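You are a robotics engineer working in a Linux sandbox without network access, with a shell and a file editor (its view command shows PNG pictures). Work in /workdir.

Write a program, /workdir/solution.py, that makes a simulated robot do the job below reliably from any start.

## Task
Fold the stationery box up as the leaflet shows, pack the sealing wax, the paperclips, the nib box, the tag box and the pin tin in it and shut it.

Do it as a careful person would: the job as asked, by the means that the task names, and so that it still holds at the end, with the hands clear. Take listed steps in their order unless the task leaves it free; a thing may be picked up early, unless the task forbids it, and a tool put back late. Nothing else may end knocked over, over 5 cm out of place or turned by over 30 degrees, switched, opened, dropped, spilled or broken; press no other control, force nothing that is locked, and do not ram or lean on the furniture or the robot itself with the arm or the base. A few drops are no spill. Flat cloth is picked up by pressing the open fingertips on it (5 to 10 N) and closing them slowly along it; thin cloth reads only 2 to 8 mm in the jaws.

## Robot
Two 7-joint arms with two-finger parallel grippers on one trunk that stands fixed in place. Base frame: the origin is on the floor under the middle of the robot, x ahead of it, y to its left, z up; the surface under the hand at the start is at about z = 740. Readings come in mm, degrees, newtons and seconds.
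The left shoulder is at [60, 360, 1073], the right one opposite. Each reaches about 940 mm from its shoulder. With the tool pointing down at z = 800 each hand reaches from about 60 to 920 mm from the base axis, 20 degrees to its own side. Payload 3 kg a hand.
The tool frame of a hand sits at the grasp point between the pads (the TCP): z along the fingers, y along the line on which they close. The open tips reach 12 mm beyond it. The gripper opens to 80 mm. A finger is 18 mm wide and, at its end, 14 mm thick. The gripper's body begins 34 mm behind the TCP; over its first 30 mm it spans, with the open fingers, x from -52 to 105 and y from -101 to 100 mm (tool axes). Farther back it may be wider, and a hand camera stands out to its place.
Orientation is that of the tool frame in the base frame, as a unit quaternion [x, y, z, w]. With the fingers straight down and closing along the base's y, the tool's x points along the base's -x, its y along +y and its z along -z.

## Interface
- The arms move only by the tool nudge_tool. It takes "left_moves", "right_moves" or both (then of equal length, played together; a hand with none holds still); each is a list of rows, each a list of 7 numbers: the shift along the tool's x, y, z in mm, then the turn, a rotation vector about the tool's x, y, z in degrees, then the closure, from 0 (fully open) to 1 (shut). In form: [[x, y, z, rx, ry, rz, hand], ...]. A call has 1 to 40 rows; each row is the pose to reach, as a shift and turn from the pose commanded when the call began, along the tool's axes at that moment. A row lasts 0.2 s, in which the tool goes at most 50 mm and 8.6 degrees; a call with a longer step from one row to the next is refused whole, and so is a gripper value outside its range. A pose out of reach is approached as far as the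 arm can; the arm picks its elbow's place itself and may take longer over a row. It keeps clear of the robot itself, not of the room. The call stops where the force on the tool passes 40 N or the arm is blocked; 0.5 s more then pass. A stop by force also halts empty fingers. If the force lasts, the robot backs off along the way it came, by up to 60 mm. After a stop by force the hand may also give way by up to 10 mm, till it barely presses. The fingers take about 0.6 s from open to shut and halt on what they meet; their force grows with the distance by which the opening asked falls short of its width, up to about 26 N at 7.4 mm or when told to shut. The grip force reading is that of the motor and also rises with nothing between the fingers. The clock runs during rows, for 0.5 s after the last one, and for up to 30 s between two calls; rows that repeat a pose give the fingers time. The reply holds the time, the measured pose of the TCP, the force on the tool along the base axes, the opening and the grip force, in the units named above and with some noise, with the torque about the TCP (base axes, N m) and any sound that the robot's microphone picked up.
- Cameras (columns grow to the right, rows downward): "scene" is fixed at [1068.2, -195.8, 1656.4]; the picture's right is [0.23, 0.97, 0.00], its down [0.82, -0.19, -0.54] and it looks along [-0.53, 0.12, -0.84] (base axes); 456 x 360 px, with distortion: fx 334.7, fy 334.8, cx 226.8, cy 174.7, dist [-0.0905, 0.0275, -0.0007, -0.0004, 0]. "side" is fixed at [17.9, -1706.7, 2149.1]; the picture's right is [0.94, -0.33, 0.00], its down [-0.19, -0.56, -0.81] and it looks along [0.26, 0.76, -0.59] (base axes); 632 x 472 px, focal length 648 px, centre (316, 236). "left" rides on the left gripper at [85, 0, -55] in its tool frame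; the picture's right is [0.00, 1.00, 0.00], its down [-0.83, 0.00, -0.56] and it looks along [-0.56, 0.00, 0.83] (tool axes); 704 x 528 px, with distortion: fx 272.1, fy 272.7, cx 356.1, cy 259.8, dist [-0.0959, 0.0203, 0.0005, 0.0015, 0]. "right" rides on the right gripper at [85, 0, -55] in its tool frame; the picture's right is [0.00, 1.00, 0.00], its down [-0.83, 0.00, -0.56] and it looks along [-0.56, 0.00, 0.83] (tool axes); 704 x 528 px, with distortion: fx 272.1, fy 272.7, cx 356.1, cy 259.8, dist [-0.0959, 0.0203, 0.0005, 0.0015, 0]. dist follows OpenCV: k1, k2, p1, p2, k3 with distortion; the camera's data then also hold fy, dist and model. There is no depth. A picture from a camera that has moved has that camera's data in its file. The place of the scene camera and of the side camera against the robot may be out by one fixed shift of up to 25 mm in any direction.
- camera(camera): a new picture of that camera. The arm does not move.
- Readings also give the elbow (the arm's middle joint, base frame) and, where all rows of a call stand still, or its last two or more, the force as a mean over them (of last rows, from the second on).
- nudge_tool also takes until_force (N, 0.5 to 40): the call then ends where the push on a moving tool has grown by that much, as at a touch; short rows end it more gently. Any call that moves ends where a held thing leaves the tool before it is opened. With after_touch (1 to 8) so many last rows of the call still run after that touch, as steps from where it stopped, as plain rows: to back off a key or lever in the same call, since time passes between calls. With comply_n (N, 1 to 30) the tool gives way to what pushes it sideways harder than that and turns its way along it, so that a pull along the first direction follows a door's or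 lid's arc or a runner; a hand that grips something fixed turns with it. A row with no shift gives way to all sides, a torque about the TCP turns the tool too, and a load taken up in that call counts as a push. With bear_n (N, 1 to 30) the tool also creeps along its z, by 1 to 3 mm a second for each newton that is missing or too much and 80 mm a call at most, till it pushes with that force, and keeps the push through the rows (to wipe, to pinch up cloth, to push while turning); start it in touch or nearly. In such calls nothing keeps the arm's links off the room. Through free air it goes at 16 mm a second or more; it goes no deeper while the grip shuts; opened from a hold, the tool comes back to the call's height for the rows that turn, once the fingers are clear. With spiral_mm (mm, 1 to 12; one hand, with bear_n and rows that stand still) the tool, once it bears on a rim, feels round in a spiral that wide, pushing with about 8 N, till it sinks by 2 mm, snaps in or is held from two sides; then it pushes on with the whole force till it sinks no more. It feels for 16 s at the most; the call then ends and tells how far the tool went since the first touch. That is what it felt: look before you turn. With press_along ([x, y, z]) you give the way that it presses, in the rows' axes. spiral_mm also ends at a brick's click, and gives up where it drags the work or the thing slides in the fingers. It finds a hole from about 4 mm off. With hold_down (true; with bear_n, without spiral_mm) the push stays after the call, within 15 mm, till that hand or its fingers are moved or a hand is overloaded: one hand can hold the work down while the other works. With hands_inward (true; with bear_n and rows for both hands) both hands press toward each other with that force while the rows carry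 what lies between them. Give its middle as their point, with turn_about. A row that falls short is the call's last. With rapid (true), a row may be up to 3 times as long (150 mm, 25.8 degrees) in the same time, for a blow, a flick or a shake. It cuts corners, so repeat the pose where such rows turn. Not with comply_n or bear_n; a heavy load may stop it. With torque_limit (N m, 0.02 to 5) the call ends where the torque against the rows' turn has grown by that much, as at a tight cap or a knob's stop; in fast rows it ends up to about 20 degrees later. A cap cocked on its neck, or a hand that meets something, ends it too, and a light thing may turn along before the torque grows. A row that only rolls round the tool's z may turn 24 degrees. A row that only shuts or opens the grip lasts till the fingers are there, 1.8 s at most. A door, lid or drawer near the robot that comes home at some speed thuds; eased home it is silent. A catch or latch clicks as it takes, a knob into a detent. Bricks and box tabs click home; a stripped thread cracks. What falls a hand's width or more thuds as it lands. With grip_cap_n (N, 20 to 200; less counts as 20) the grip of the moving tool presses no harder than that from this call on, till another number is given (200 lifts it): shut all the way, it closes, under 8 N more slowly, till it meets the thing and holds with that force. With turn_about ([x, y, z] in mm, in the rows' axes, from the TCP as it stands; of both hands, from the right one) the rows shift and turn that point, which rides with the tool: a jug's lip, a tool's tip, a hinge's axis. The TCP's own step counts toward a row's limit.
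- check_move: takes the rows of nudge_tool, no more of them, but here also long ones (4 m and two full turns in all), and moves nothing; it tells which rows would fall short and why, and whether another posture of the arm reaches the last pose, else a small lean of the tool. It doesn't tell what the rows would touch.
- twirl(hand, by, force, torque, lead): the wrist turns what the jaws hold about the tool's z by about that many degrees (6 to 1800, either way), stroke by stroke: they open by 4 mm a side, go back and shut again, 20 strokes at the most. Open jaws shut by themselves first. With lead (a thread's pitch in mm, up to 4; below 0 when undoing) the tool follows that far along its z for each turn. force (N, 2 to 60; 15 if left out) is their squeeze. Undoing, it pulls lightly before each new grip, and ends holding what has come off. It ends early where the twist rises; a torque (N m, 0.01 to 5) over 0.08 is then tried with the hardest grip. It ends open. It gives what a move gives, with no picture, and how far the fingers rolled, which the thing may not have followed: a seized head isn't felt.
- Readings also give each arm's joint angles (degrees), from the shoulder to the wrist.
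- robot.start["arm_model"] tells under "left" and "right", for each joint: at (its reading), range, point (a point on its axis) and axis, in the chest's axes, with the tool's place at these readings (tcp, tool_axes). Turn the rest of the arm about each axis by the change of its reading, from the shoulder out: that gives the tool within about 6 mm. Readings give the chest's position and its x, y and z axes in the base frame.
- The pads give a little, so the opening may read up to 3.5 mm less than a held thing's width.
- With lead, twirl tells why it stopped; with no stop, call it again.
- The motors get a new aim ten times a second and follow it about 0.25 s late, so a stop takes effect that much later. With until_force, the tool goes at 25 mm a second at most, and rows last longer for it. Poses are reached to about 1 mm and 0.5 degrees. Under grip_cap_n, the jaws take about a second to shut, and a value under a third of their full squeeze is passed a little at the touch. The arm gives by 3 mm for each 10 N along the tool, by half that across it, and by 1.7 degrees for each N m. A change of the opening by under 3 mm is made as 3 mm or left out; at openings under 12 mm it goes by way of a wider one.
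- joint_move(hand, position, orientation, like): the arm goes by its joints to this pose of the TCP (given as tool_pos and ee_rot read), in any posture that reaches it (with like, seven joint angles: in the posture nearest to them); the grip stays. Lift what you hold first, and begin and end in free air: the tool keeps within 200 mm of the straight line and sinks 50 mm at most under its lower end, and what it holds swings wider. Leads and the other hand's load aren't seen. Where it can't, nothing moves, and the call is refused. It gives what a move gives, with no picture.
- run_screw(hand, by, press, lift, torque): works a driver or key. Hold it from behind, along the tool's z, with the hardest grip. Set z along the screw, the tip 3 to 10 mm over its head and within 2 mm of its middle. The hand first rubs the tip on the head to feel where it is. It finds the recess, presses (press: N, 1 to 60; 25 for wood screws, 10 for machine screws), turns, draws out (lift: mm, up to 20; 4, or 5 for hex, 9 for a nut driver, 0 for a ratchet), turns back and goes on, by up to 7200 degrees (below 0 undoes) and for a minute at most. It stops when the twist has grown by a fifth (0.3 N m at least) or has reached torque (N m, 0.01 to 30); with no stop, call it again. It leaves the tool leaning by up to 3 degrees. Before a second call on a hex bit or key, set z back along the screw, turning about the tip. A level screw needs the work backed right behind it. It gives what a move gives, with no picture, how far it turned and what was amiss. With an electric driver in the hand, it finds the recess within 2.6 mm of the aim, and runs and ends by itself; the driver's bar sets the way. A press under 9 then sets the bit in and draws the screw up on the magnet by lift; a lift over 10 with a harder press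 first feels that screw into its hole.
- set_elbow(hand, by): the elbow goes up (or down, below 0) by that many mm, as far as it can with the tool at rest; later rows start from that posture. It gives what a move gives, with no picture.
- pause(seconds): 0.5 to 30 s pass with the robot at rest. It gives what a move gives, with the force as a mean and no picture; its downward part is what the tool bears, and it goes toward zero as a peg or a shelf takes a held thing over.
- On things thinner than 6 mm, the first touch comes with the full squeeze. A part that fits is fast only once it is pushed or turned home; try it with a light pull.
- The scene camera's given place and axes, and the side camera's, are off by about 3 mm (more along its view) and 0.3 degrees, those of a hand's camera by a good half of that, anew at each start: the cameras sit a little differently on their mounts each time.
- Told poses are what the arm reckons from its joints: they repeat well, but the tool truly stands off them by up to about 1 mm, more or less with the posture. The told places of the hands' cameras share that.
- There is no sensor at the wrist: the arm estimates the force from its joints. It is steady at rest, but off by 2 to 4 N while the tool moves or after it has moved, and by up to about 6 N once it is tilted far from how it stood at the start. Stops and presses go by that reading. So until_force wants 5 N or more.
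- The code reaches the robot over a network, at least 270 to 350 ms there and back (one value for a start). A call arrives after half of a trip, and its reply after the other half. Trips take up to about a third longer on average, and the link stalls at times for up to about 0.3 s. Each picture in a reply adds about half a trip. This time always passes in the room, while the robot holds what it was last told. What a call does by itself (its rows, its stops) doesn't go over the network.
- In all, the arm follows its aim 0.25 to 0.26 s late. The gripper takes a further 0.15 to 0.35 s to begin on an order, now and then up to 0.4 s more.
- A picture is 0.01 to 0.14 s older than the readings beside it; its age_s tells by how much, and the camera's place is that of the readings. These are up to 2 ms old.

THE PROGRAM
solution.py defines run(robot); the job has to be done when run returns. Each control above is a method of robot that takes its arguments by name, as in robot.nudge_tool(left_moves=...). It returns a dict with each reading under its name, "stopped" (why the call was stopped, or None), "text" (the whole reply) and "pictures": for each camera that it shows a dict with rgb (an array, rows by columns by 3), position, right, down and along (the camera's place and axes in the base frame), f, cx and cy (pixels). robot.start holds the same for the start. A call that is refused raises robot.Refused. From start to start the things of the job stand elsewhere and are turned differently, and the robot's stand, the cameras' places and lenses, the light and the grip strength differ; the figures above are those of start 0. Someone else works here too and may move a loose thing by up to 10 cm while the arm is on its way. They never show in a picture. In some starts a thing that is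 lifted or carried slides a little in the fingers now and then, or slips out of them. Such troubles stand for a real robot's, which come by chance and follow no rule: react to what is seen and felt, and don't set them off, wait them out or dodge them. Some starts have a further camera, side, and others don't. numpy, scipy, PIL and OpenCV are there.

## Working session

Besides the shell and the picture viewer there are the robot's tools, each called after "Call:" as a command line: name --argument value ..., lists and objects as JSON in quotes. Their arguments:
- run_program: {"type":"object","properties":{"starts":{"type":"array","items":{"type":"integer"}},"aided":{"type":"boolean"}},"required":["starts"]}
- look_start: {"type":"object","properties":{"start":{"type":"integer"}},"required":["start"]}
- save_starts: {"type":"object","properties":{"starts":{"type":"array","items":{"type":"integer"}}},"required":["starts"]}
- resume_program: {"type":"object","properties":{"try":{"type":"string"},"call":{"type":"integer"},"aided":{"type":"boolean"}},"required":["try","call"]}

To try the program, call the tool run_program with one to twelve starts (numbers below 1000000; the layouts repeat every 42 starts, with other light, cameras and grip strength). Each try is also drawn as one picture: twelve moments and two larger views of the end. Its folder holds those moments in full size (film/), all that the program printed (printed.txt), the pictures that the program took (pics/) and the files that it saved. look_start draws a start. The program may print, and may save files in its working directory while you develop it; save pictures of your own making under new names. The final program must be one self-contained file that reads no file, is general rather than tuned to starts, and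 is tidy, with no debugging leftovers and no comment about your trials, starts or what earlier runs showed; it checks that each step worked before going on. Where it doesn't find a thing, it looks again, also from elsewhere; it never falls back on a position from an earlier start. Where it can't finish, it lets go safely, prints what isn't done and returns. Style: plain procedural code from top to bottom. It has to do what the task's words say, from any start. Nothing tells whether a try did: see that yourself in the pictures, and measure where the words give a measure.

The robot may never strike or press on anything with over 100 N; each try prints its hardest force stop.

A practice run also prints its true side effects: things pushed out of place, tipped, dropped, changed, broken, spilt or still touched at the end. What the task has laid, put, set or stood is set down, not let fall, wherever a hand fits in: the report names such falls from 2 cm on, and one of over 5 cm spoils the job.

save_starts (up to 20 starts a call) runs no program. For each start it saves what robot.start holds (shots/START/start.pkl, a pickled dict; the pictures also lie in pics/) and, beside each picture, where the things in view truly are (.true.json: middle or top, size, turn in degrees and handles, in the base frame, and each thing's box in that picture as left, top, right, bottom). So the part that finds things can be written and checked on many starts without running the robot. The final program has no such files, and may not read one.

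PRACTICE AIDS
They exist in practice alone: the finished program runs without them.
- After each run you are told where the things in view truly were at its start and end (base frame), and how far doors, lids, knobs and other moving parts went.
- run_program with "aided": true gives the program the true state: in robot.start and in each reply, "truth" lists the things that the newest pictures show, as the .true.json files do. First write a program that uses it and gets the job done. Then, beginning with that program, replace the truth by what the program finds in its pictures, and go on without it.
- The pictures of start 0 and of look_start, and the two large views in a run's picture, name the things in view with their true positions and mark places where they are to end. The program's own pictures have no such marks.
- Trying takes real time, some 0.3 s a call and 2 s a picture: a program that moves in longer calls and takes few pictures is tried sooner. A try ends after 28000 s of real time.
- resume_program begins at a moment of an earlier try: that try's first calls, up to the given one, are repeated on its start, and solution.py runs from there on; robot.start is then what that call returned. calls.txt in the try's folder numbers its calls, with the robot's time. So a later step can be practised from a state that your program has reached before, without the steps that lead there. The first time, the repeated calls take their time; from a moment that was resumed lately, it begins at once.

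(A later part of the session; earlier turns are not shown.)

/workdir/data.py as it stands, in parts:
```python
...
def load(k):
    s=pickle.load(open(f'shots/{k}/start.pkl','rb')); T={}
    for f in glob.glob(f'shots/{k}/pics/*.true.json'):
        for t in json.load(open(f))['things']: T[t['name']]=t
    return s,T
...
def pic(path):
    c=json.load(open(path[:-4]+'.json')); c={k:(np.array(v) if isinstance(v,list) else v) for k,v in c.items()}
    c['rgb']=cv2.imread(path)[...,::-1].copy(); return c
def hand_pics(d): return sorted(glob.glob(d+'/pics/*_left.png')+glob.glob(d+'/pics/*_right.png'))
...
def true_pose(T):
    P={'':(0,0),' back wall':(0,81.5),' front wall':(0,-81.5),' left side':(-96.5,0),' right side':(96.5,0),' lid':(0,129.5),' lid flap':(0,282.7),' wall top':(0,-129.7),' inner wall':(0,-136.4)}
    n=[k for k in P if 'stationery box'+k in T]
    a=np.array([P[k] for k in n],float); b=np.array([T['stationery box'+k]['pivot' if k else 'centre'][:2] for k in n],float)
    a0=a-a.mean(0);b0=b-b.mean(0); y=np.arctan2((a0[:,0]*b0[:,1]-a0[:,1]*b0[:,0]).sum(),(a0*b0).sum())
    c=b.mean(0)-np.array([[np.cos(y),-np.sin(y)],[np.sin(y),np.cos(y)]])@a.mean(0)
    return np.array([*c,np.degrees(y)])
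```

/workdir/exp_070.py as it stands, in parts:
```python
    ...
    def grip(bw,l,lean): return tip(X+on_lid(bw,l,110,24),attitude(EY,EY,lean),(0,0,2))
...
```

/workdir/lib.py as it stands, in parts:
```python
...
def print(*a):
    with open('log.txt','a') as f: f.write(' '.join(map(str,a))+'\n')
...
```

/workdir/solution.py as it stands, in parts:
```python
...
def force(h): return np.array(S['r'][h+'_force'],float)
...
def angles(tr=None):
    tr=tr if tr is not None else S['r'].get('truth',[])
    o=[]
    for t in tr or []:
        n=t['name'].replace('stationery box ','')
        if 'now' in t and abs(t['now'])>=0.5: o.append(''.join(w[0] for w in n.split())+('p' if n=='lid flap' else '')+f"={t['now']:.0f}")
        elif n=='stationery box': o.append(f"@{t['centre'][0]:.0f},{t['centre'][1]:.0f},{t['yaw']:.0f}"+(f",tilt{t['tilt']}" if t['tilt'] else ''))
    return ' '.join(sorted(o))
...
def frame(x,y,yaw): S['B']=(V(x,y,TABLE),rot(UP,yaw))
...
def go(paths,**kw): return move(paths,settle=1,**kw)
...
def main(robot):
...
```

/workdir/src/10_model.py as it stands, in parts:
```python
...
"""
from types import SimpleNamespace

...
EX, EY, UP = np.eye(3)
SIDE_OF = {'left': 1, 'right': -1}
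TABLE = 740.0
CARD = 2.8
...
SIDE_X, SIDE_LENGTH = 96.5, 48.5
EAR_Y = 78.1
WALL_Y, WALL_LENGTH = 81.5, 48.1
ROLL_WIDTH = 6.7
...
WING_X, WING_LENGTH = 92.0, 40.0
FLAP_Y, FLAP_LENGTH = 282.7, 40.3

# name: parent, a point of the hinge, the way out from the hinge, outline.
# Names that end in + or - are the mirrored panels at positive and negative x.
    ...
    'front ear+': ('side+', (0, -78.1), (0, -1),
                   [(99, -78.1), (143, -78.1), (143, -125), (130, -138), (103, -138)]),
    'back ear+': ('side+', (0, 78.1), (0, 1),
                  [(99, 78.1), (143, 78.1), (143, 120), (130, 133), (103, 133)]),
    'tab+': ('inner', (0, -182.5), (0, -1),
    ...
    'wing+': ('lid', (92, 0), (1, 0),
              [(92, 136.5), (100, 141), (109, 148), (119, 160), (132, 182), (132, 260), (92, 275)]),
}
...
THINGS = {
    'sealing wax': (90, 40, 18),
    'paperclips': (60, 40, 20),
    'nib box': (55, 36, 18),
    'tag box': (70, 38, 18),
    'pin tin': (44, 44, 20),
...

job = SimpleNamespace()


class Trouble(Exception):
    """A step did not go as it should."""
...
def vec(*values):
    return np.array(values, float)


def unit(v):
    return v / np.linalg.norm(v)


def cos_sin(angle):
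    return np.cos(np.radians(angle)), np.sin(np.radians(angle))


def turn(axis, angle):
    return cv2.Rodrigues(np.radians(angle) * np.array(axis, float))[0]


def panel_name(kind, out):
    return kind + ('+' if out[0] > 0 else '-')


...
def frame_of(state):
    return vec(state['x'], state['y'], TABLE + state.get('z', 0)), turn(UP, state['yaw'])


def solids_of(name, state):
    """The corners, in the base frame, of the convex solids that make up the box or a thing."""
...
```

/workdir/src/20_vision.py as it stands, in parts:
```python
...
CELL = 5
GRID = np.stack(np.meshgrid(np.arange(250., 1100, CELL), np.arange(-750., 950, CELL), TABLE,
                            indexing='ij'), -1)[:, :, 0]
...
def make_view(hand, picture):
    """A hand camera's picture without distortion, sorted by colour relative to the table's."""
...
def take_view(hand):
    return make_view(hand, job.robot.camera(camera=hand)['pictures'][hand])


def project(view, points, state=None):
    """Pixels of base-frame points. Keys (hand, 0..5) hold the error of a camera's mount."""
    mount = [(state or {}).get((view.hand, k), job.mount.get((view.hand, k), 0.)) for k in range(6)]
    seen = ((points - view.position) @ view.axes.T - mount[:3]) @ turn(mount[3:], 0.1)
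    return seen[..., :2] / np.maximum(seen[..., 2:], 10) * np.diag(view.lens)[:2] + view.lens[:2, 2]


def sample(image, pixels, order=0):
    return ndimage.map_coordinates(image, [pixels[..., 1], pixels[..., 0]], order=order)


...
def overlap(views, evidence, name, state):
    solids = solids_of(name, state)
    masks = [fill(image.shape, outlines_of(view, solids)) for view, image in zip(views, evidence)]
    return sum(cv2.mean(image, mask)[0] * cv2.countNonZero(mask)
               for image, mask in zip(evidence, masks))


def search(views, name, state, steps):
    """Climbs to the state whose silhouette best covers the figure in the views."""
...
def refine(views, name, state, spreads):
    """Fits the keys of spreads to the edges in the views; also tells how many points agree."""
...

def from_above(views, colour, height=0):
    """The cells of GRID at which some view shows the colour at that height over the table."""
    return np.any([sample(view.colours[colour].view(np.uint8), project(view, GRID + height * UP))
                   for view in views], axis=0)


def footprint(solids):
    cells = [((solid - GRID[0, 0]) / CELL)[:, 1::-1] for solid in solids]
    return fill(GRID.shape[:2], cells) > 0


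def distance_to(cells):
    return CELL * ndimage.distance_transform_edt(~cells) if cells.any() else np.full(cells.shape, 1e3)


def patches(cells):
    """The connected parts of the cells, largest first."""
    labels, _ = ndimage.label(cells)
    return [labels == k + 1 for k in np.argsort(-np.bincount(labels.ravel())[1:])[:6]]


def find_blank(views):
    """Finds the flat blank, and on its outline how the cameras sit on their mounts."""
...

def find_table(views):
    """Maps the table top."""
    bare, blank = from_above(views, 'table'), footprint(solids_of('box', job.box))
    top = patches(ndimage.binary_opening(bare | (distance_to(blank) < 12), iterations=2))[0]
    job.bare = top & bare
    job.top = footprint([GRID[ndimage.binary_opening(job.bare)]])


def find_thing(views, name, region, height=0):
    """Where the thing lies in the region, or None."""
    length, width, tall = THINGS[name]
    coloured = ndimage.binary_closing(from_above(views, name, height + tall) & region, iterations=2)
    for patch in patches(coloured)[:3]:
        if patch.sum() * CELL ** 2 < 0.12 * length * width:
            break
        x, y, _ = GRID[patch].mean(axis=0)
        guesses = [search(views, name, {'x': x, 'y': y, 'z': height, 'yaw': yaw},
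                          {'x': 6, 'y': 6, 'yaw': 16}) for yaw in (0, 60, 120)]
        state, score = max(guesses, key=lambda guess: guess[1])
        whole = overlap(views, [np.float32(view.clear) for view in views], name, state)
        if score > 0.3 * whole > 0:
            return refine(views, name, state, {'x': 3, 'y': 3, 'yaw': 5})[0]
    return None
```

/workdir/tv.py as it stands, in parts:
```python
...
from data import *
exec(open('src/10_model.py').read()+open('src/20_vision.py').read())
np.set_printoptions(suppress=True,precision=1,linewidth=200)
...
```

View /workdir/pics/m8.png

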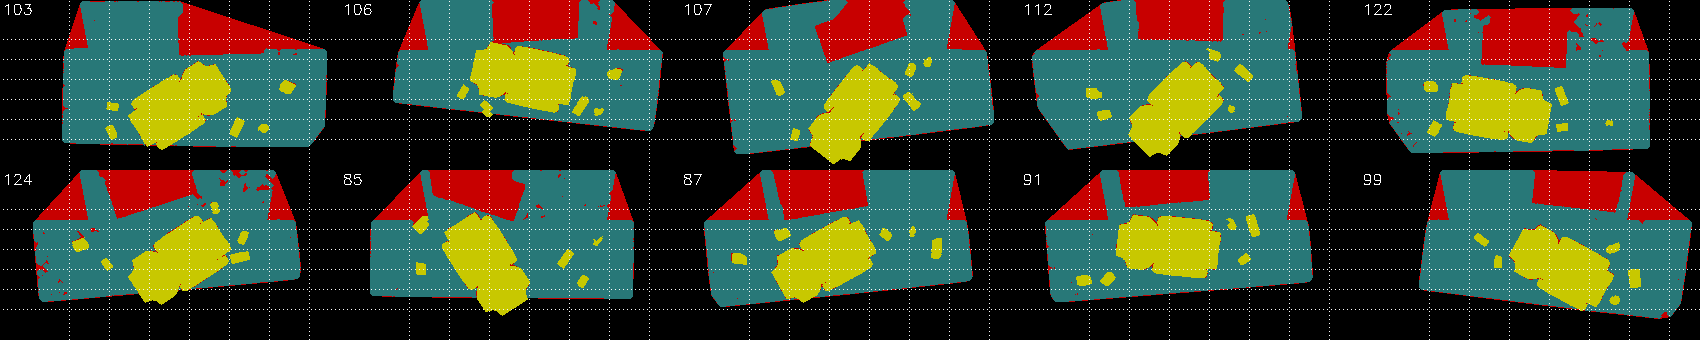

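```bash
cd /workdir && python3 -c "
from data import *
for k in range(42):
    s,T=load(k); p=true_pose(T)
    print(k,np.round(p).astype(int),' '.join(f\"{n.split()[0][:3]}{[int(x) for x in T[n]['centre'][:2]]}{int(T[n]['yaw'])}\" for n in('sealing wax','paperclips','pin tin','nib box','tag box') if n in T), [int(x) for x in s['left_tool_pos']],[int(x) for x in s['right_tool_pos']])
"; nproc; free -g
```

```text
0 [556 -35  -8] sea[571, -381]-118 pap[728, -227]-100 pin[695, -416]-120 nib[554, 385]87 tag[782, 302]-51 [543, 139, 1021] [529, -345, 1000]
1 [680 249 123] sea[653, -180]-36 pap[541, -265]150 pin[738, -334]60 nib[599, 535]-177 tag[812, 535]-45 [584, 350, 1050] [565, -169, 1021]
2 [592 225 150] sea[477, -208]-53 pap[641, -162]13 pin[534, -334]-13 nib[470, 564]7 tag[613, 489]-143 [534, 434, 1009] [406, -55, 1067]
3 [676 169  29] sea[701, -332]177 pap[773, -80]-127 pin[783, -214]59 nib[646, 643]86 tag[772, 431]-64 [455, 339, 999] [548, -158, 1049]
4 [ 555 -100  -10] sea[614, -404]78 pap[508, -334]-104 pin[679, -314]120 nib[540, 356]-110 tag[705, 324]107 [609, 189, 1006] [578, -288, 1045]
5 [574  23  18] sea[609, -234]-37 pap[748, -189]-106 pin[488, -332]-88 nib[440, 445]111 tag[634, 399]85 [493, 231, 1001] [554, -249, 1028]
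6 [ 654  146 -159] sea[588, -294]-66 pap[820, -366]-163 pin[682, -270]119 nib[656, 498]-22 tag[718, 400]35 [616, 295, 983] [549, -232, 993]
7 [711 138  -6] sea[811, -219]-163 pap[651, -172]-55 pin[819, -110]-7 nib[541, 619]-79 tag[550, 499]140 [492, 320, 1023] [414, -584, 1070]
8 [644  79   4] sea[705, -262]-74 pap[606, -188]-55 pin[484, -167]159 nib[560, 553]-146 tag[607, 480]13 [448, 318, 988] [665, -119, 1025]
9 [ 550  229 -171] sea[571, -232]-125 pap[680, -238]82 pin[663, -354]159 nib[429, 444]149 tag[650, 506]38 [518, 390, 1044] [479, -71, 1028]
10 [576  35 -10] sea[648, -473]-16 pap[671, -295]-76 pin[546, -209]-67 nib[550, 429]77 tag[752, 432]-151 [595, 284, 1040] [543, -250, 1004]
11 [ 593  110 -176] sea[515, -329]-157 pap[788, -395]52 pin[635, -430]154 nib[614, 436]82 tag[709, 383]21 [598, 272, 994] [587, -306, 1010]
12 [601 -35  25] sea[653, -352]-84 pap[451, -242]-28 pin[465, -340]112 nib[741, 333]-87 tag[657, 363]70 [578, 189, 1025] [498, -213, 1011]
13 [659  28  -4] sea[700, -226]-168 pap[834, -266]176 pin[568, -220]139 nib[481, 452]74 tag[618, 551]-173 [590, 246, 979] [574, -148, 997]
14 [ 596  -14 -178] sea[487, -389]134 pap[796, -356]74 pin[720, -482]-126 nib[538, 353]-68 tag[675, 236]-122 [639, 128, 979] [438, -321, 1005]
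15 [ 580 -117  -29] sea[554, -418]-172 pap[705, -311]-70 pin[446, -322]-169 nib[637, 257]-5 tag[746, 338]-128 [549, 181, 1073] [604, -346, 982]
16 [671  15  34] sea[604, -257]-28 pap[765, -216]-136 pin[573, -407]-109 nib[553, 460]-23 tag[812, 426]121 [564, 295, 1034] [621, -299, 1048]
17 [621 -53  26] sea[476, -335]62 pap[602, -412]-144 pin[729, -320]-115 nib[565, 348]90 tag[663, 312]4 [601, 211, 981] [632, -280, 1066]
18 [619  37   3] sea[617, -224]-154 pap[648, -340]-80 pin[735, -327]68 nib[524, 446]13 tag[733, 451]-102 [486, 174, 1078] [471, -238, 1045]
19 [ 538  103 -148] sea[459, -236]155 pap[653, -477]-116 pin[454, -364]80 nib[564, 382]-99 tag[438, 386]-154 [623, 270, 973] [503, -232, 1071]
20 [588 119  -8] sea[558, -202]161 pap[617, -339]-11 pin[504, -121]-39 nib[595, 571]131 tag[511, 514]69 [514, 324, 1034] [583, -121, 1061]
21 [689 -12  15] sea[527, -239]146 pap[719, -330]23 pin[583, -374]-87 nib[784, 446]112 tag[537, 356]-26 [518, 171, 1042] [624, -245, 1048]
22 [700 -35 -12] sea[564, -255]148 pap[721, -416]-105 pin[539, -340]-161 nib[564, 213]-131 tag[637, 330]-32 [578, 219, 1027] [638, -283, 1016]
23 [579  39  52] sea[591, -209]-142 pap[744, -204]159 pin[784, -289]-58 nib[425, 371]-15 tag[655, 451]-156 [621, 251, 1071] [530, -137, 1078]
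24 [620   1  13] sea[431, -139]83 pap[617, -250]-91 pin[478, -370]47 nib[501, 370]124 tag[483, 559]3 [532, 270, 1064] [642, -171, 1070]
25 [541 148   5] sea[625, -132]-56 pap[703, -286]-117 pin[515, -235]-106 nib[446, 524]113 tag[540, 549]-67 [536, 420, 983] [658, -125, 977]
26 [674  42  -5] sea[663, -258]-89 pap[754, -212]-29 pin[736, -329]133 nib[570, 459]-138 tag[668, 434]-179 [566, 225, 1004] [517, -249, 1039]
27 [626 100  15] sea[694, -182]-9 pap[813, -211]41 pin[640, -337]-80 nib[529, 474]44 tag[802, 449]-159 [484, 206, 990] [666, -188, 1000]
28 [597 123  45] sea[731, -171]-132 pap[817, -26]73 pin[554, -112]-149 nib[521, 522]109 tag[625, 570]-93 [532, 318, 1019] [423, -569, 1014]
29 [607 -90  -9] sea[749, -362]68 pap[524, -328]24 pin[504, -442]-170 nib[508, 362]179 tag[503, 266]155 [621, 180, 992] [551, -324, 1052]
30 [569 106  18] sea[495, -160]6 pap[566, -281]-11 pin[634, -162]-89 nib[465, 479]-156 tag[684, 481]27 [511, 294, 1011] [542, -188, 1027]
31 [651 188  17] sea[679, -73]-175 pap[658, -276]-33 pin[707, -153]166 nib[526, 644]95 tag[806, 616]-107 [526, 437, 985] [406, -53, 1072]
32 [593 -21 -16] sea[520, -308]-33 pap[687, -290]142 pin[591, -417]0 nib[743, 420]-63 tag[535, 356]-18 [600, 198, 980] [553, -259, 1061]
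33 [603 -66  19] sea[758, -380]-82 pap[649, -345]-101 pin[539, -301]-167 nib[727, 255]-147 tag[549, 380]-8 [526, 133, 1044] [517, -248, 1033]
34 [ 582  119 -162] sea[471, -265]-161 pap[501, -375]-168 pin[632, -363]156 nib[478, 353]-118 tag[581, 370]-1 [513, 244, 1006] [569, -198, 995]
35 [543  69  15] sea[586, -227]-172 pap[473, -306]79 pin[719, -206]129 nib[682, 392]21 tag[442, 454]-63 [490, 289, 979] [618, -220, 975]
36 [628  87  17] sea[809, -276]35 pap[656, -273]-35 pin[654, -164]-153 nib[689, 454]179 tag[619, 567]-111 [513, 335, 1008] [637, -259, 1066]
37 [ 561 -123  -26] sea[688, -367]177 pap[410, -337]-85 pin[471, -436]-160 nib[494, 419]42 tag[557, 291]175 [554, 162, 1023] [530, -371, 1059]
38 [559 320 170] sea[617, -61]21 pap[460, -64]-83 pin[483, -297]-143 nib[658, 584]-90 tag[456, 565]-29 [414, 334, 1079] [526, 17, 1074]
39 [581 169  20] sea[563, -107]-8 pap[676, -124]32 pin[571, -193]-45 nib[565, 621]-13 tag[669, 546]162 [415, 360, 1026] [407, -54, 1064]
40 [678  -5  33] sea[658, -252]104 pap[755, -265]157 pin[898, -131]-55 nib[626, 412]-143 tag[717, 535]-70 [577, 266, 1001] [567, -234, 1020]
41 [609 133  33] sea[605, -113]175 pap[722, -248]-2 pin[579, -299]105 nib[733, 405]-106 tag[572, 518]-72 [558, 299, 1054] [573, -136, 1025]
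2
               total        used        free      shared  buff/cache   available
Mem:               3           0           3           0           0           3
Swap:              0           0           0
```

```bash
cd /workdir && ls runs/057_start0; cat runs/057_start0/log.txt | cut -c1-170; cat runs/058_start0/log.txt | cut -c1-170; grep -h -E "hold|push" runs/049_start42/log.txt runs/049_start84/log.txt | cut -c1-90; cat runs/072_start85/log.txt | cut -c1-250
```

```text
calls.txt
film
film.png
log.txt
pics
printed.txt
solution.py
313.1 free | r [-0.2 -74.2 16.2] F[-0.2 2.0 4.7] w23.0 | @562,-38,-10 fw=89 iw=62 lbe=66 lfe=90 rbe=67 rfe=90 wt=97
316.4 closed | r [0.1 -79.7 16.3] F[1.9 0.9 5.2] w19.2 | @561,-43,-10 fw=90 iw=80 lbe=66 lfe=90 rbe=67 rfe=90 wt=84
319.1 closed | r [0.1 -79.8 16.3] F[1.7 0.8 5.3] w18.9 | @561,-43,-10 fw=90 iw=82 lbe=66 lfe=90 rbe=67 rfe=90 wt=82
322.5 open | r [0.1 -79.8 17.6] F[2.3 -0.6 1.1] w17.3 | @562,-42,-10 fw=89 iw=86 lbe=66 lfe=90 rbe=67 rfe=90 wt=80
324.7 open | r [0.9 -77.7 14.7] F[1.3 -1.1 0.5] w28.2 | @562,-44,-10 fw=88 iw=75 lbe=66 lfe=90 rbe=67 rfe=90 wt=80
   seen right @562,-44,-10 fw=88 iw=75 lbe=66 lfe=90 rbe=67 rfe=90 wt=80
312.2 a | r [-0.8 -66.9 13.4] F[1.4 0.9 2.4] w37.8 | @562,-36,-10 fw=88 iw=48 lbe=66 lfe=90 rbe=67 rfe=90 wt=97
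314.1 b | r [-0.9 -67.1 4.8] F[-2.0 1.5 7.5] w38.1 | @562,-36,-10 fw=88 iw=49 lbe=66 lfe=90 rbe=67 rfe=90 wt=97
315.3 free | r [-0.8 -67.2 4.8] F[-3.6 0.7 8.6] w38.1 | @562,-36,-10 fw=88 iw=49 lbe=66 lfe=90 rbe=67 rfe=90 wt=96
318.7 closed | r [0.4 -79.7 5.0] F[0.6 1.0 6.7] w24.3 | @561,-45,-9,tilt1 bw=-1 fw=89 iw=70 lbe=66 lfe=90 rbe=67 rfe=90 wt=91
25.5
321.4 closed | r [0.4 -79.8 5.1] F[-0.1 1.1 5.7] w24.0 | @561,-45,-9 fw=89 iw=71 lbe=66 lfe=90 rbe=67 rfe=90 wt=90
323.2 open | r [0.4 -79.7 5.1] F[0.5 1.0 4.8] w23.7 | @561,-45,-10 fw=89 iw=72 lbe=66 lfe=90 rbe=67 rfe=90 wt=90
324.9 open | r [-0.1 -76.0 5.6] F[0.8 0.0 -1.1] w29.1 | @561,-43,-10 bw=-1 fw=88 iw=67 lbe=66 lfe=90 rbe=67 rfe=90 wt=88
   seen right @562,-43,-10 fw=88 iw=67 lbe=66 lfe=90 rbe=67 rfe=90 wt=88
13.4 hold 11 | r [45.9 -44.8 6.0] F[-6.8 -2.3 24.6] w79.9 | @556,-34,-8
19.4 push | l [-149.2 46.1 3.7] F[-7.6 -0.7 1.9] | @559,-35,-9
57.5 hold 10 | l [-24.0 69.7 2.7] F[-7.1 3.9 23.6] w79.9 | @561,-35,-10 lbe=-21 ls=89
63.4 push | r [150.5 -49.5 4.5] F[10.3 -2.7 -0.4] | @559,-36,-10 lbe=-21 ls=89
100.6 hold 7 | l [-0.2 155.3 5.2] F[-6.5 -1.4 17.0] w72.1 | @559,-37,-11 lbe=-21 rbe=-18
147.8 hold 5 | r [0.1 -154.7 5.3] F[-5.1 -0.6 16.5] w72.1 | @559,-37,-11 lbe=-21 lfe=86 rb
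188.9 hold 8 | l [1.0 49.8 4.8] F[-6.3 2.3 18.0] w79.9 | @559,-37,-11 lbe=67 lfe=86 ls=83 
194.9 push | r [13.6 -188.7 3.3] F[-0.1 -10.3 5.7] | @561,-35,-10 lbe=67 ls=83 rbe=67 rfe=
13.3 hold 10 | r [44.9 -45.1 5.9] F[-8.7 -2.2 23.3] w79.9 | @556,-35,-8
19.2 push | l [-149.4 47.2 3.6] F[-9.9 1.8 7.0] | @560,-36,-9
57.2 hold 10 | l [-24.1 70.1 2.7] F[-8.5 2.2 27.0] w79.9 | @562,-36,-10 lbe=-20 ls=88
63.1 push | r [151.5 -49.5 5.2] F[11.1 -4.1 -0.7] | @562,-37,-11 lbe=-20 ls=88 rs=2
100.3 hold 7 | l [0.5 155.6 5.2] F[-6.9 -1.2 19.6] w72.0 | @561,-37,-11 lbe=-20 rbe=-19
147.3 hold 5 | r [-0.4 -154.8 5.2] F[-4.2 -1.7 14.7] w72.1 | @561,-37,-11 lbe=-20 lfe=86 r
188.4 hold 8 | l [1.1 50.4 4.8] F[-5.6 2.6 20.6] w79.9 | @562,-38,-11 lbe=65 lfe=86 ls=83 
194.4 push | r [12.8 -189.2 2.7] F[-1.9 -10.7 2.0] | @563,-37,-10 lbe=65 ls=83 rbe=66 rfe=
left [2.9, -22.5, 3.7, 139.3, 1.6, 63.2, 5.6] [15.2, 357.0, 1396.2] [480.4, 309.4, 1090.3]
right [14.1, -17.3, 7.4, 134.4, 2.5, 62.7, 19.9] [42.1, -354.0, 1399.0] [479.7, -190.1, 1089.7]
left [6.0, -4.7, 9.8, 138.6, 1.1, 46.0, 15.0] [114.0, 339.7, 1394.9] [520.5, 230.0, 980.2]
right [11.1, -4.7, 4.7, 138.8, 0.5, 45.9, 15.3] [114.0, -342.9, 1395.1] [520.0, -230.2, 979.8]
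left [1.8, 2.2, 2.5, 123.8, 0.0, 54.2, -85.5] [154.0, 354.1, 1385.9] [599.8, 319.8, 1020.1]
right [11.1, 5.7, 5.4, 119.2, -0.6, 55.2, -73.3] [169.9, -330.9, 1379.0] [600.2, -200.7, 1019.9]
15.3 [-1.7, -4.9, 17.4, 138.9, 2.0, 45.6, 14.1] [112.0, 336.8, 1395.0] [520.4, 230.6, 979.5] [0.001, 1.0, -0.001, 0.003] None
18.3 [-1.0, -5.0, 16.7, 138.9, 2.0, 45.7, 14.2] [111.0, -337.1, 1395.1] [519.9, -230.4, 980.1] [0.0, 1.0, 0.001, 0.002] None
t: 18.3
left_tool_pos: [520.2, 230.2, 979.7]
left_ee_rot: [0.002, 1.0, -0.001, 0.003]
left_force: [-2.1, -1.2, 1.0]
left_moment: [0.11, -0.3, 0.2]
left_grip_width: 80.0
left_grip_force: 0.1
left_joint angles: [-1.6, -4.9, 17.3, 138.9, 2.1, 45.6, 14.0]
left_elbow: [112.0, 336.8, 1395.0]
right_tool_pos: [519.9, -230.4, 980.1]
right_ee_rot: [0.0, 1.0, 0.001, 0.002]
right_force: [-0.7, 1.0, -0.1]
right_moment: [-0.06, 0.01, 0.02]
right_grip_width: 80.0
right_grip_force: 0.1
right_joint angles: [-1.0, -5.0, 16.7, 138.9, 2.0, 45.7, 14.2]
right_elbow: [111.0, -337.1, 1395.1]
chest position: [-0.2, -0.0, 1072.9]
chest axes: [[1.0, 0.0, 0.0], [0.0, 1.0, 0.0], [0.0, 0.0, 1.0]]
```

```bash
cd /workdir && python3 -c "
import cv2,numpy as np,glob
ims=[cv2.imread(f) for f in ['runs/072_start85/pics/006_left.png','runs/072_start124/pics/007_right.png','start0/pics/000_left.png']]
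s=cv2.imread(glob.glob('shots/0/pics/*side.png')[0])[100:330,200:507]
ims.append(cv2.resize(s,(704,528)))
cv2.imwrite('pics/m10.png',np.vstack([np.hstack(ims[:2]),np.hstack(ims[2:])]))"
```

```text
(no output)
```

View /workdir/pics/m10.png

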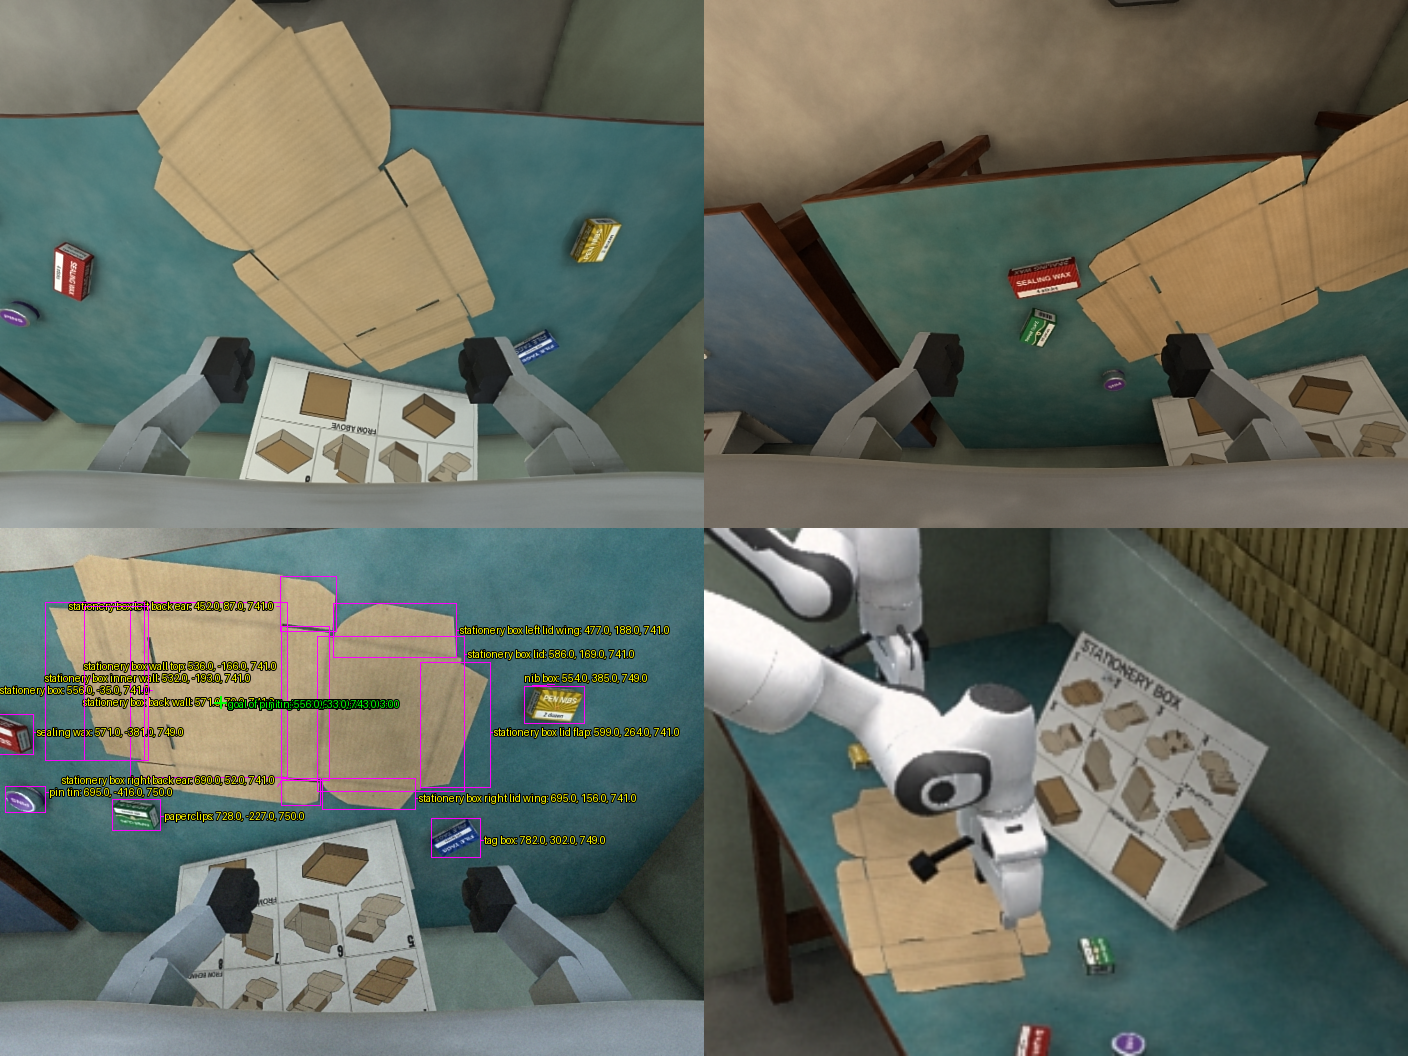

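```bash
cd /workdir && sed -n '/^def main/,$p' runs/057_start0/solution.py; head -30 runs/059_start0/calls.txt | cut -c1-200; tail -5 runs/059_start0/calls.txt | cut -c1-200; sed -n 128,142p runs/057_start0/calls.txt | cut -c1-160; cat runs/072_start85/calls.txt | cut -c1-140; ls runs/072_start85 runs/072_start85/pics; du -sh runs; df -h /workdir
```

```text
def main(robot):
    begin(robot); true_frame()
    h=hand_at(-EY); H=other(h); u=EY
    R=attitude(near())
    mv({H:[rise(H,30)],h:[tip(V(0,-72,19),R)]},step=4); show('free',h)
    mv({h:[(*tip(V(0,-78,19),R),1)]},step=2,settle=8); show('closed',h)
    mv({h:[(*tip(V(0,-78,19),R),1)]},settle=8); show('closed',h)
    mv({h:[(*tip(V(0,-78,19),R),.8)]},settle=3); show('open',h)
    mv({h:[(*tip(V(0,-74,19),R),.65)]},settle=3); show('open',h)
    look(h)
1 4.4 s nudge_tool
2 7.3 s nudge_tool
3 9.6 s nudge_tool
4 12.3 s nudge_tool
5 13.8 s nudge_tool
6 14.1 s camera
7 16.4 s nudge_tool
8 17.9 s nudge_tool
9 20.1 s nudge_tool
10 22.7 s nudge_tool
11 24.1 s nudge_tool
12 25.8 s nudge_tool
13 27.2 s nudge_tool
14 36.1 s nudge_tool
15 40.9 s nudge_tool
16 43.7 s nudge_tool
17 49.4 s nudge_tool
18 52.3 s nudge_tool
19 54.6 s nudge_tool
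20 57.4 s nudge_tool
21 59.1 s nudge_tool
22 59.5 s camera
23 61.9 s nudge_tool
24 63.5 s nudge_tool
25 65.7 s nudge_tool
26 68.4 s nudge_tool
27 69.9 s nudge_tool
28 71.6 s nudge_tool
29 73.8 s nudge_tool
30 82.8 s nudge_tool
135 338.9 s nudge_tool
136 341.1 s nudge_tool
137 343.7 s nudge_tool
138 345.8 s nudge_tool
139 346.2 s camera
128 324.7 s nudge_tool
129 325.1 s camera
1 2.5 s nudge_tool
2 2.8 s camera
3 3.3 s camera
4 5.7 s nudge_tool
5 6.0 s camera
6 6.5 s camera
7 10.9 s nudge_tool
8 11.2 s camera
9 11.7 s camera
10 15.3 s joint_move
11 18.3 s joint_move
runs/072_start85:
calls.txt
film
film.png
log.txt
pics
printed.txt
solution.py

runs/072_start85/pics:
000_left.json
000_left.png
000_right.json
000_right.png
000_scene.json
000_scene.png
000_side.json
000_side.png
002_left.json
002_left.png
003_right.json
003_right.png
006_left.json
006_left.png
007_right.json
007_right.png
010_left.json
010_left.png
011_right.json
011_right.png
291M	runs
Filesystem      Size  Used Avail Use% Mounted on
/dev/vda        252G  2.0G   80G   3% /
```

```bash
cd /workdir && python3 - <<'E'
import re
p='src/10_model.py'; s=open(p).read()
s=s.replace("(143, -125), (130, -138), (103, -138)","(143, -119), (133, -138), (100, -138)")
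s=s.replace("(143, 120), (130, 133), (103, 133)","(143, 115), (133, 134), (100, 134)")
s=s.replace("[(92, 136.5), (100, 141), (109, 148), (119, 160), (132, 182), (132, 260), (92, 275)]","[(92, 136), (101, 139), (110, 146), (120, 158), (132, 180), (132, 261), (92, 276)]")
s=s.replace("from types import SimpleNamespace","from collections import namedtuple\nfrom types import SimpleNamespace")
s=s.replace("job = SimpleNamespace()\n","Pose = namedtuple('Pose', 'position axes width')\n\njob = SimpleNamespace()\n")
s=s.replace("FLAP_Y, FLAP_LENGTH = 282.7, 40.3\n","FLAP_Y, FLAP_LENGTH = 282.7, 40.3\nMIDDLE_Y = 70.0\n")
open(p,'w').write(s)
p='src/20_vision.py'; s=open(p).read()
s=s[:s.index('def find_table')]
s=s.replace('''def from_above(views, colour, height=0):
    """The cells of GRID at which some view shows the colour at that height over the table."""
    return np.any([sample(view.colours[colour].view(np.uint8), project(view, GRID + height * UP))
                   for view in views], axis=0)
''','''def from_above(views, colour=None, height=0):
    """The cells of GRID at which some view shows the colour, or anything, at that height."""
    return np.any([sample(view.colours.get(colour, view.clear).view(np.uint8),
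                          project(view, GRID + height * UP)) for view in views], axis=0)
''')
s=s.replace('''def patches(cells):''','''def at_points(chart, points):
    """The values that a chart over GRID has under the points."""
    cells = (points - GRID[0, 0])[:, :2].T / CELL
    return ndimage.map_coordinates(chart, cells, order=1, mode='nearest')


def patches(cells):''')
s+='''def find_table(views):
    """Charts how far each cell is from the table's edge and from what stands on the table."""
    bare, blank = from_above(views, 'table'), distance_to(footprint(solids_of('box', job.box))) < 12
    flat = patches(ndimage.binary_opening(bare | blank, iterations=2))[0]
    top = footprint([GRID[ndimage.binary_opening(flat & bare)]])
    covered = top & from_above(views) & ~flat
    job.to_edge = distance_to(~top) - distance_to(top)
    job.to_obstacle = distance_to(ndimage.binary_propagation(
        distance_to(~covered) > 55, mask=ndimage.binary_opening(covered, iterations=4)))


def find_thing(views, name, region, height=0):
    """Where the thing lies in the region, or None."""
    length, width, tall = THINGS[name]
    coloured = ndimage.binary_closing(from_above(views, name, height + tall) & region, iterations=2)
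    for patch in patches(coloured)[:3]:
        if patch.sum() * CELL ** 2 < 0.12 * length * width:
            break
        x, y, _ = GRID[patch].mean(axis=0)
        guesses = [search(views, name, {'x': x, 'y': y, 'z': height, 'yaw': yaw},
                          {'x': 6, 'y': 6, 'yaw': 16}) for yaw in (0, 60, 120)]
        state, score = max(guesses, key=lambda guess: guess[1])
        whole = overlap(views, [np.float32(view.clear) for view in views], name, state)
        if score > 0.3 * whole > 0:
            return refine(views, name, state, {'x': 3, 'y': 3, 'yaw': 5})[0]
    return None


def find_things(views, names):
    """Notes where those of the things lie that the views show; returns the others."""
    region = (job.to_edge > 20) & (job.to_obstacle > 0)
    found = {name: find_thing(views, name, region) for name in names}
    job.things.update({name: state for name, state in found.items() if state})
    return [name for name in names if not found[name]]


def measure_box(views, expected=None):
    """Fits the box's place, and the angles of the panels that are expected to have moved."""
    expected = expected or {}
    steps = {'x': 8, 'y': 8, 'yaw': 3, **dict.fromkeys(expected, 12)}
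    guesses = [{**job.box, **{panel: part * angle for panel, angle in expected.items()}}
               for part in ((1, 0.6, 0.2) if expected else (1,))]
    state = max((search(views, 'box', guess, steps) for guess in guesses), key=lambda g: g[1])[0]
    spreads = {**dict.fromkeys(state, 1), **dict.fromkeys(steps, 5)}
    state, agreeing = refine(views, 'box', state, spreads)
    if agreeing < 60:
        raise Trouble('the outline of the box is unclear')
    job.box = {**job.box, **{key: state[key] for key in steps}}


def look(expected=None):
    """Measures the box with both cameras and returns their views."""
    views = [take_view(hand) for hand in SIDE_OF]
    measure_box(views, expected)
    return views

'''
open(p,'w').write(s)
E
cat > src/30_motion.py <<'E'

# ------------------------------------------------------------------ motion

TIP = vec(0, 0, 12)


def attitude(camera, toward=EX, lean=0):
    """Tool axes with the fingers down and the camera on one side, the hand leaning over."""
    return turn(np.cross(UP, toward), lean) @ np.column_stack([camera, np.cross(camera, UP), -UP])


def corner(axes, direction, width=0):
    """The corner of the fingertips that lies farthest in a direction."""
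    corners = [vec(x, y * (14 + width / 2), 12) for x in (-9, 9) for y in (-1, 1)]
    return max(corners, key=lambda point: direction @ axes @ point)


def touching(point, axes, width=0, part=TIP):
    """The pose that puts a part of the fingers at a point of the box frame."""
    origin, box_axes = frame_of(job.box)
    return Pose(origin + box_axes @ (point - axes @ part), box_axes @ axes, width)


def standing(point, axes, width):
    """The pose that stands the fingertips on the flat card around a point."""
    lowest = (axes @ (corner(axes, -UP, width) - TIP))[2]
    return touching(point + (CARD - lowest) * UP, axes, width)


def raised(pose, by):
    return pose._replace(position=pose.position + by * UP)


def above(pose, height):
    return raised(pose, max(0, TABLE + height - pose.position[2]))


def hand_at(end):
    """The hand on whose side an end of the box lies."""
    return 'left' if (frame_of(job.box)[1] @ end)[1] > 0 else 'right'


def near_side():
    return -EX * np.sign(frame_of(job.box)[1][0, 0])


def measured(hand):
    return Pose(vec(*job.reply[hand + '_tool_pos']),
                Rotation.from_quat(job.reply[hand + '_ee_rot']).as_matrix(),
                job.reply[hand + '_grip_width'])


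def sync(*hands):
    """Takes the measured poses as the commanded ones; the hands must be free of load."""
    for hand in hands:
        job.aim[hand] = measured(hand)._replace(width=job.aim[hand].width)


def poses_along(start, path, step):
    """Poses about a step apart along the path. Quick moves ease into each of its poses."""
    poses = []
    for end in path:
        way = end.position - start.position
        twist = Rotation.from_matrix(end.axes @ start.axes.T).as_rotvec(degrees=True)
        count = int(max(np.linalg.norm(way) / step, np.linalg.norm(twist) / min(step, 5.4))) + 1
        parts = np.linspace(0, 1, count + 1)
        if step >= 15:
            parts = np.sin(np.linspace(0, np.pi / 2, count + 3))
        poses += [Pose(start.position + part * way, turn(twist, part) @ start.axes, end.width)
                  for part in parts[1:]]
        start = end
    return poses


def row_to(pose, start):
    shift = start.axes.T @ (pose.position - start.position)
    twist = Rotation.from_matrix(start.axes.T @ pose.axes).as_rotvec(degrees=True)
    return [float(value) for value in (*shift, *twist, 1 - pose.width / 80)]


def move_both(paths, step=30, rest=0, **options):
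    """Moves the hands along their paths; returns whether a touch that was felt for ended it."""
    tracks = {hand: poses_along(job.aim[hand], path, step) for hand, path in paths.items()}
    count = max(map(len, tracks.values())) + rest
    for first in range(0, count, 40):
        part = {hand: (poses + count * poses[-1:])[first:min(first + 40, count)]
                for hand, poses in tracks.items()}
        rows = {hand + '_moves': [row_to(pose, job.aim[hand]) for pose in poses]
                for hand, poses in part.items()}
        job.reply = job.robot.nudge_tool(**rows, **options)
        job.aim.update({hand: poses[-1] for hand, poses in part.items()})
        job.clicks += job.reply['text'].count('click')
        why = job.reply['stopped'] or ('out of reach' if 'out of reach' in job.reply['text'] else '')
        if why:
            sync(*paths)
            if 'until_force' in options and 'reach' not in why and 'left the tool' not in why:
                return True
            raise Trouble(why)
    return False


def move(hand, *path, **options):
    return move_both({hand: path}, **options)


def set_width(hand, width):
    """Opens or shuts the fingers, going on if springy card ends the call early."""
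    for _ in range(3):
        try:
            move(hand, job.aim[hand]._replace(width=min(width, 80)), rest=3)
            return measured(hand).width
        except Trouble:
            continue
    raise Trouble('the fingers are blocked')


def wait(seconds):
    job.reply = job.robot.pause(seconds=seconds)


def press(hand, pose, force):
    """Sets the fingertips down gently and leaves them pressing with about that force."""
    move(hand, raised(pose, 4), rest=2)
    sync(hand)
    unloaded, depth = job.reply[hand + '_force'][2], force / 3
    for _ in range(3):
        move(hand, raised(pose, -depth), step=1.5, rest=1)
        missing = force - (job.reply[hand + '_force'][2] - unloaded)
        if abs(missing) < 3:
            break
        depth += np.clip(missing / 2.4, -4, 4)
    if abs(measured(hand).position[2] - pose.position[2]) > 4:
        raise Trouble('the fingers did not land on the card')


def home_of(hand):
    return Pose(vec(540, 230 * SIDE_OF[hand], TABLE + 265), attitude(-EX), 80)


def go_home():
    """Lets go, lifts both hands clear and takes them to where the cameras overlook the work."""
    for hand in SIDE_OF:
        if measured(hand).width > job.aim[hand].width + 1.5:
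            set_width(hand, measured(hand).width + 12)
    for rise in (150, 200, 250):
        try:
            move_both({hand: [above(job.aim[hand], rise), home_of(hand)] for hand in SIDE_OF}, rest=1)
            sync(*SIDE_OF)
            return
        except Trouble:
            continue
    raise Trouble('the hands cannot get clear')


def hover(poses):
    """Brings the hands over their poses and makes sure that the box is still under them."""
    move_both({hand: [above(pose, 100)] for hand, pose in poses.items()}, rest=1)
    sync(*poses)
    before = frame_of(job.box)[0]
    look()
    if np.linalg.norm(frame_of(job.box)[0] - before) > 15:
        raise Trouble('the box has moved')

E
cat > src/40_things.py <<'E'

# ---------------------------------------------------- things and the table

def shoulder_of(hand):
    return vec(60, 360 * SIDE_OF[hand], TABLE)


def survey(ahead=0):
    """Views of the whole table from three poses of each hand."""
    views = []
    for x, y, z, outward in ((480, 250, 350, False), (600, 260, 300, True), (520, 230, 265, False)):
        move_both({hand: [Pose(vec(x + ahead, 60 + side * y, TABLE + z),
                               attitude(side * EY if outward else -EX), 80)]
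                   for hand, side in SIDE_OF.items()}, rest=1)
        views += [take_view(hand) for hand in SIDE_OF]
    return views


def find_everything():
    for ahead in (0, -60, 30):
        views = survey(ahead)
        try:
            find_blank(views)
        except Trouble as trouble:
            print(f'Looking again: {trouble}.')
            continue
        find_table(views)
        find_things(views, THINGS)
        if len(job.things) == len(THINGS):
            return
    raise Trouble('the blank or one of the things cannot be found')


def others_than(name):
    return [solid for other, state in job.things.items() if other != name
            for solid in solids_of(other, state)]


def grip_width(name, across):
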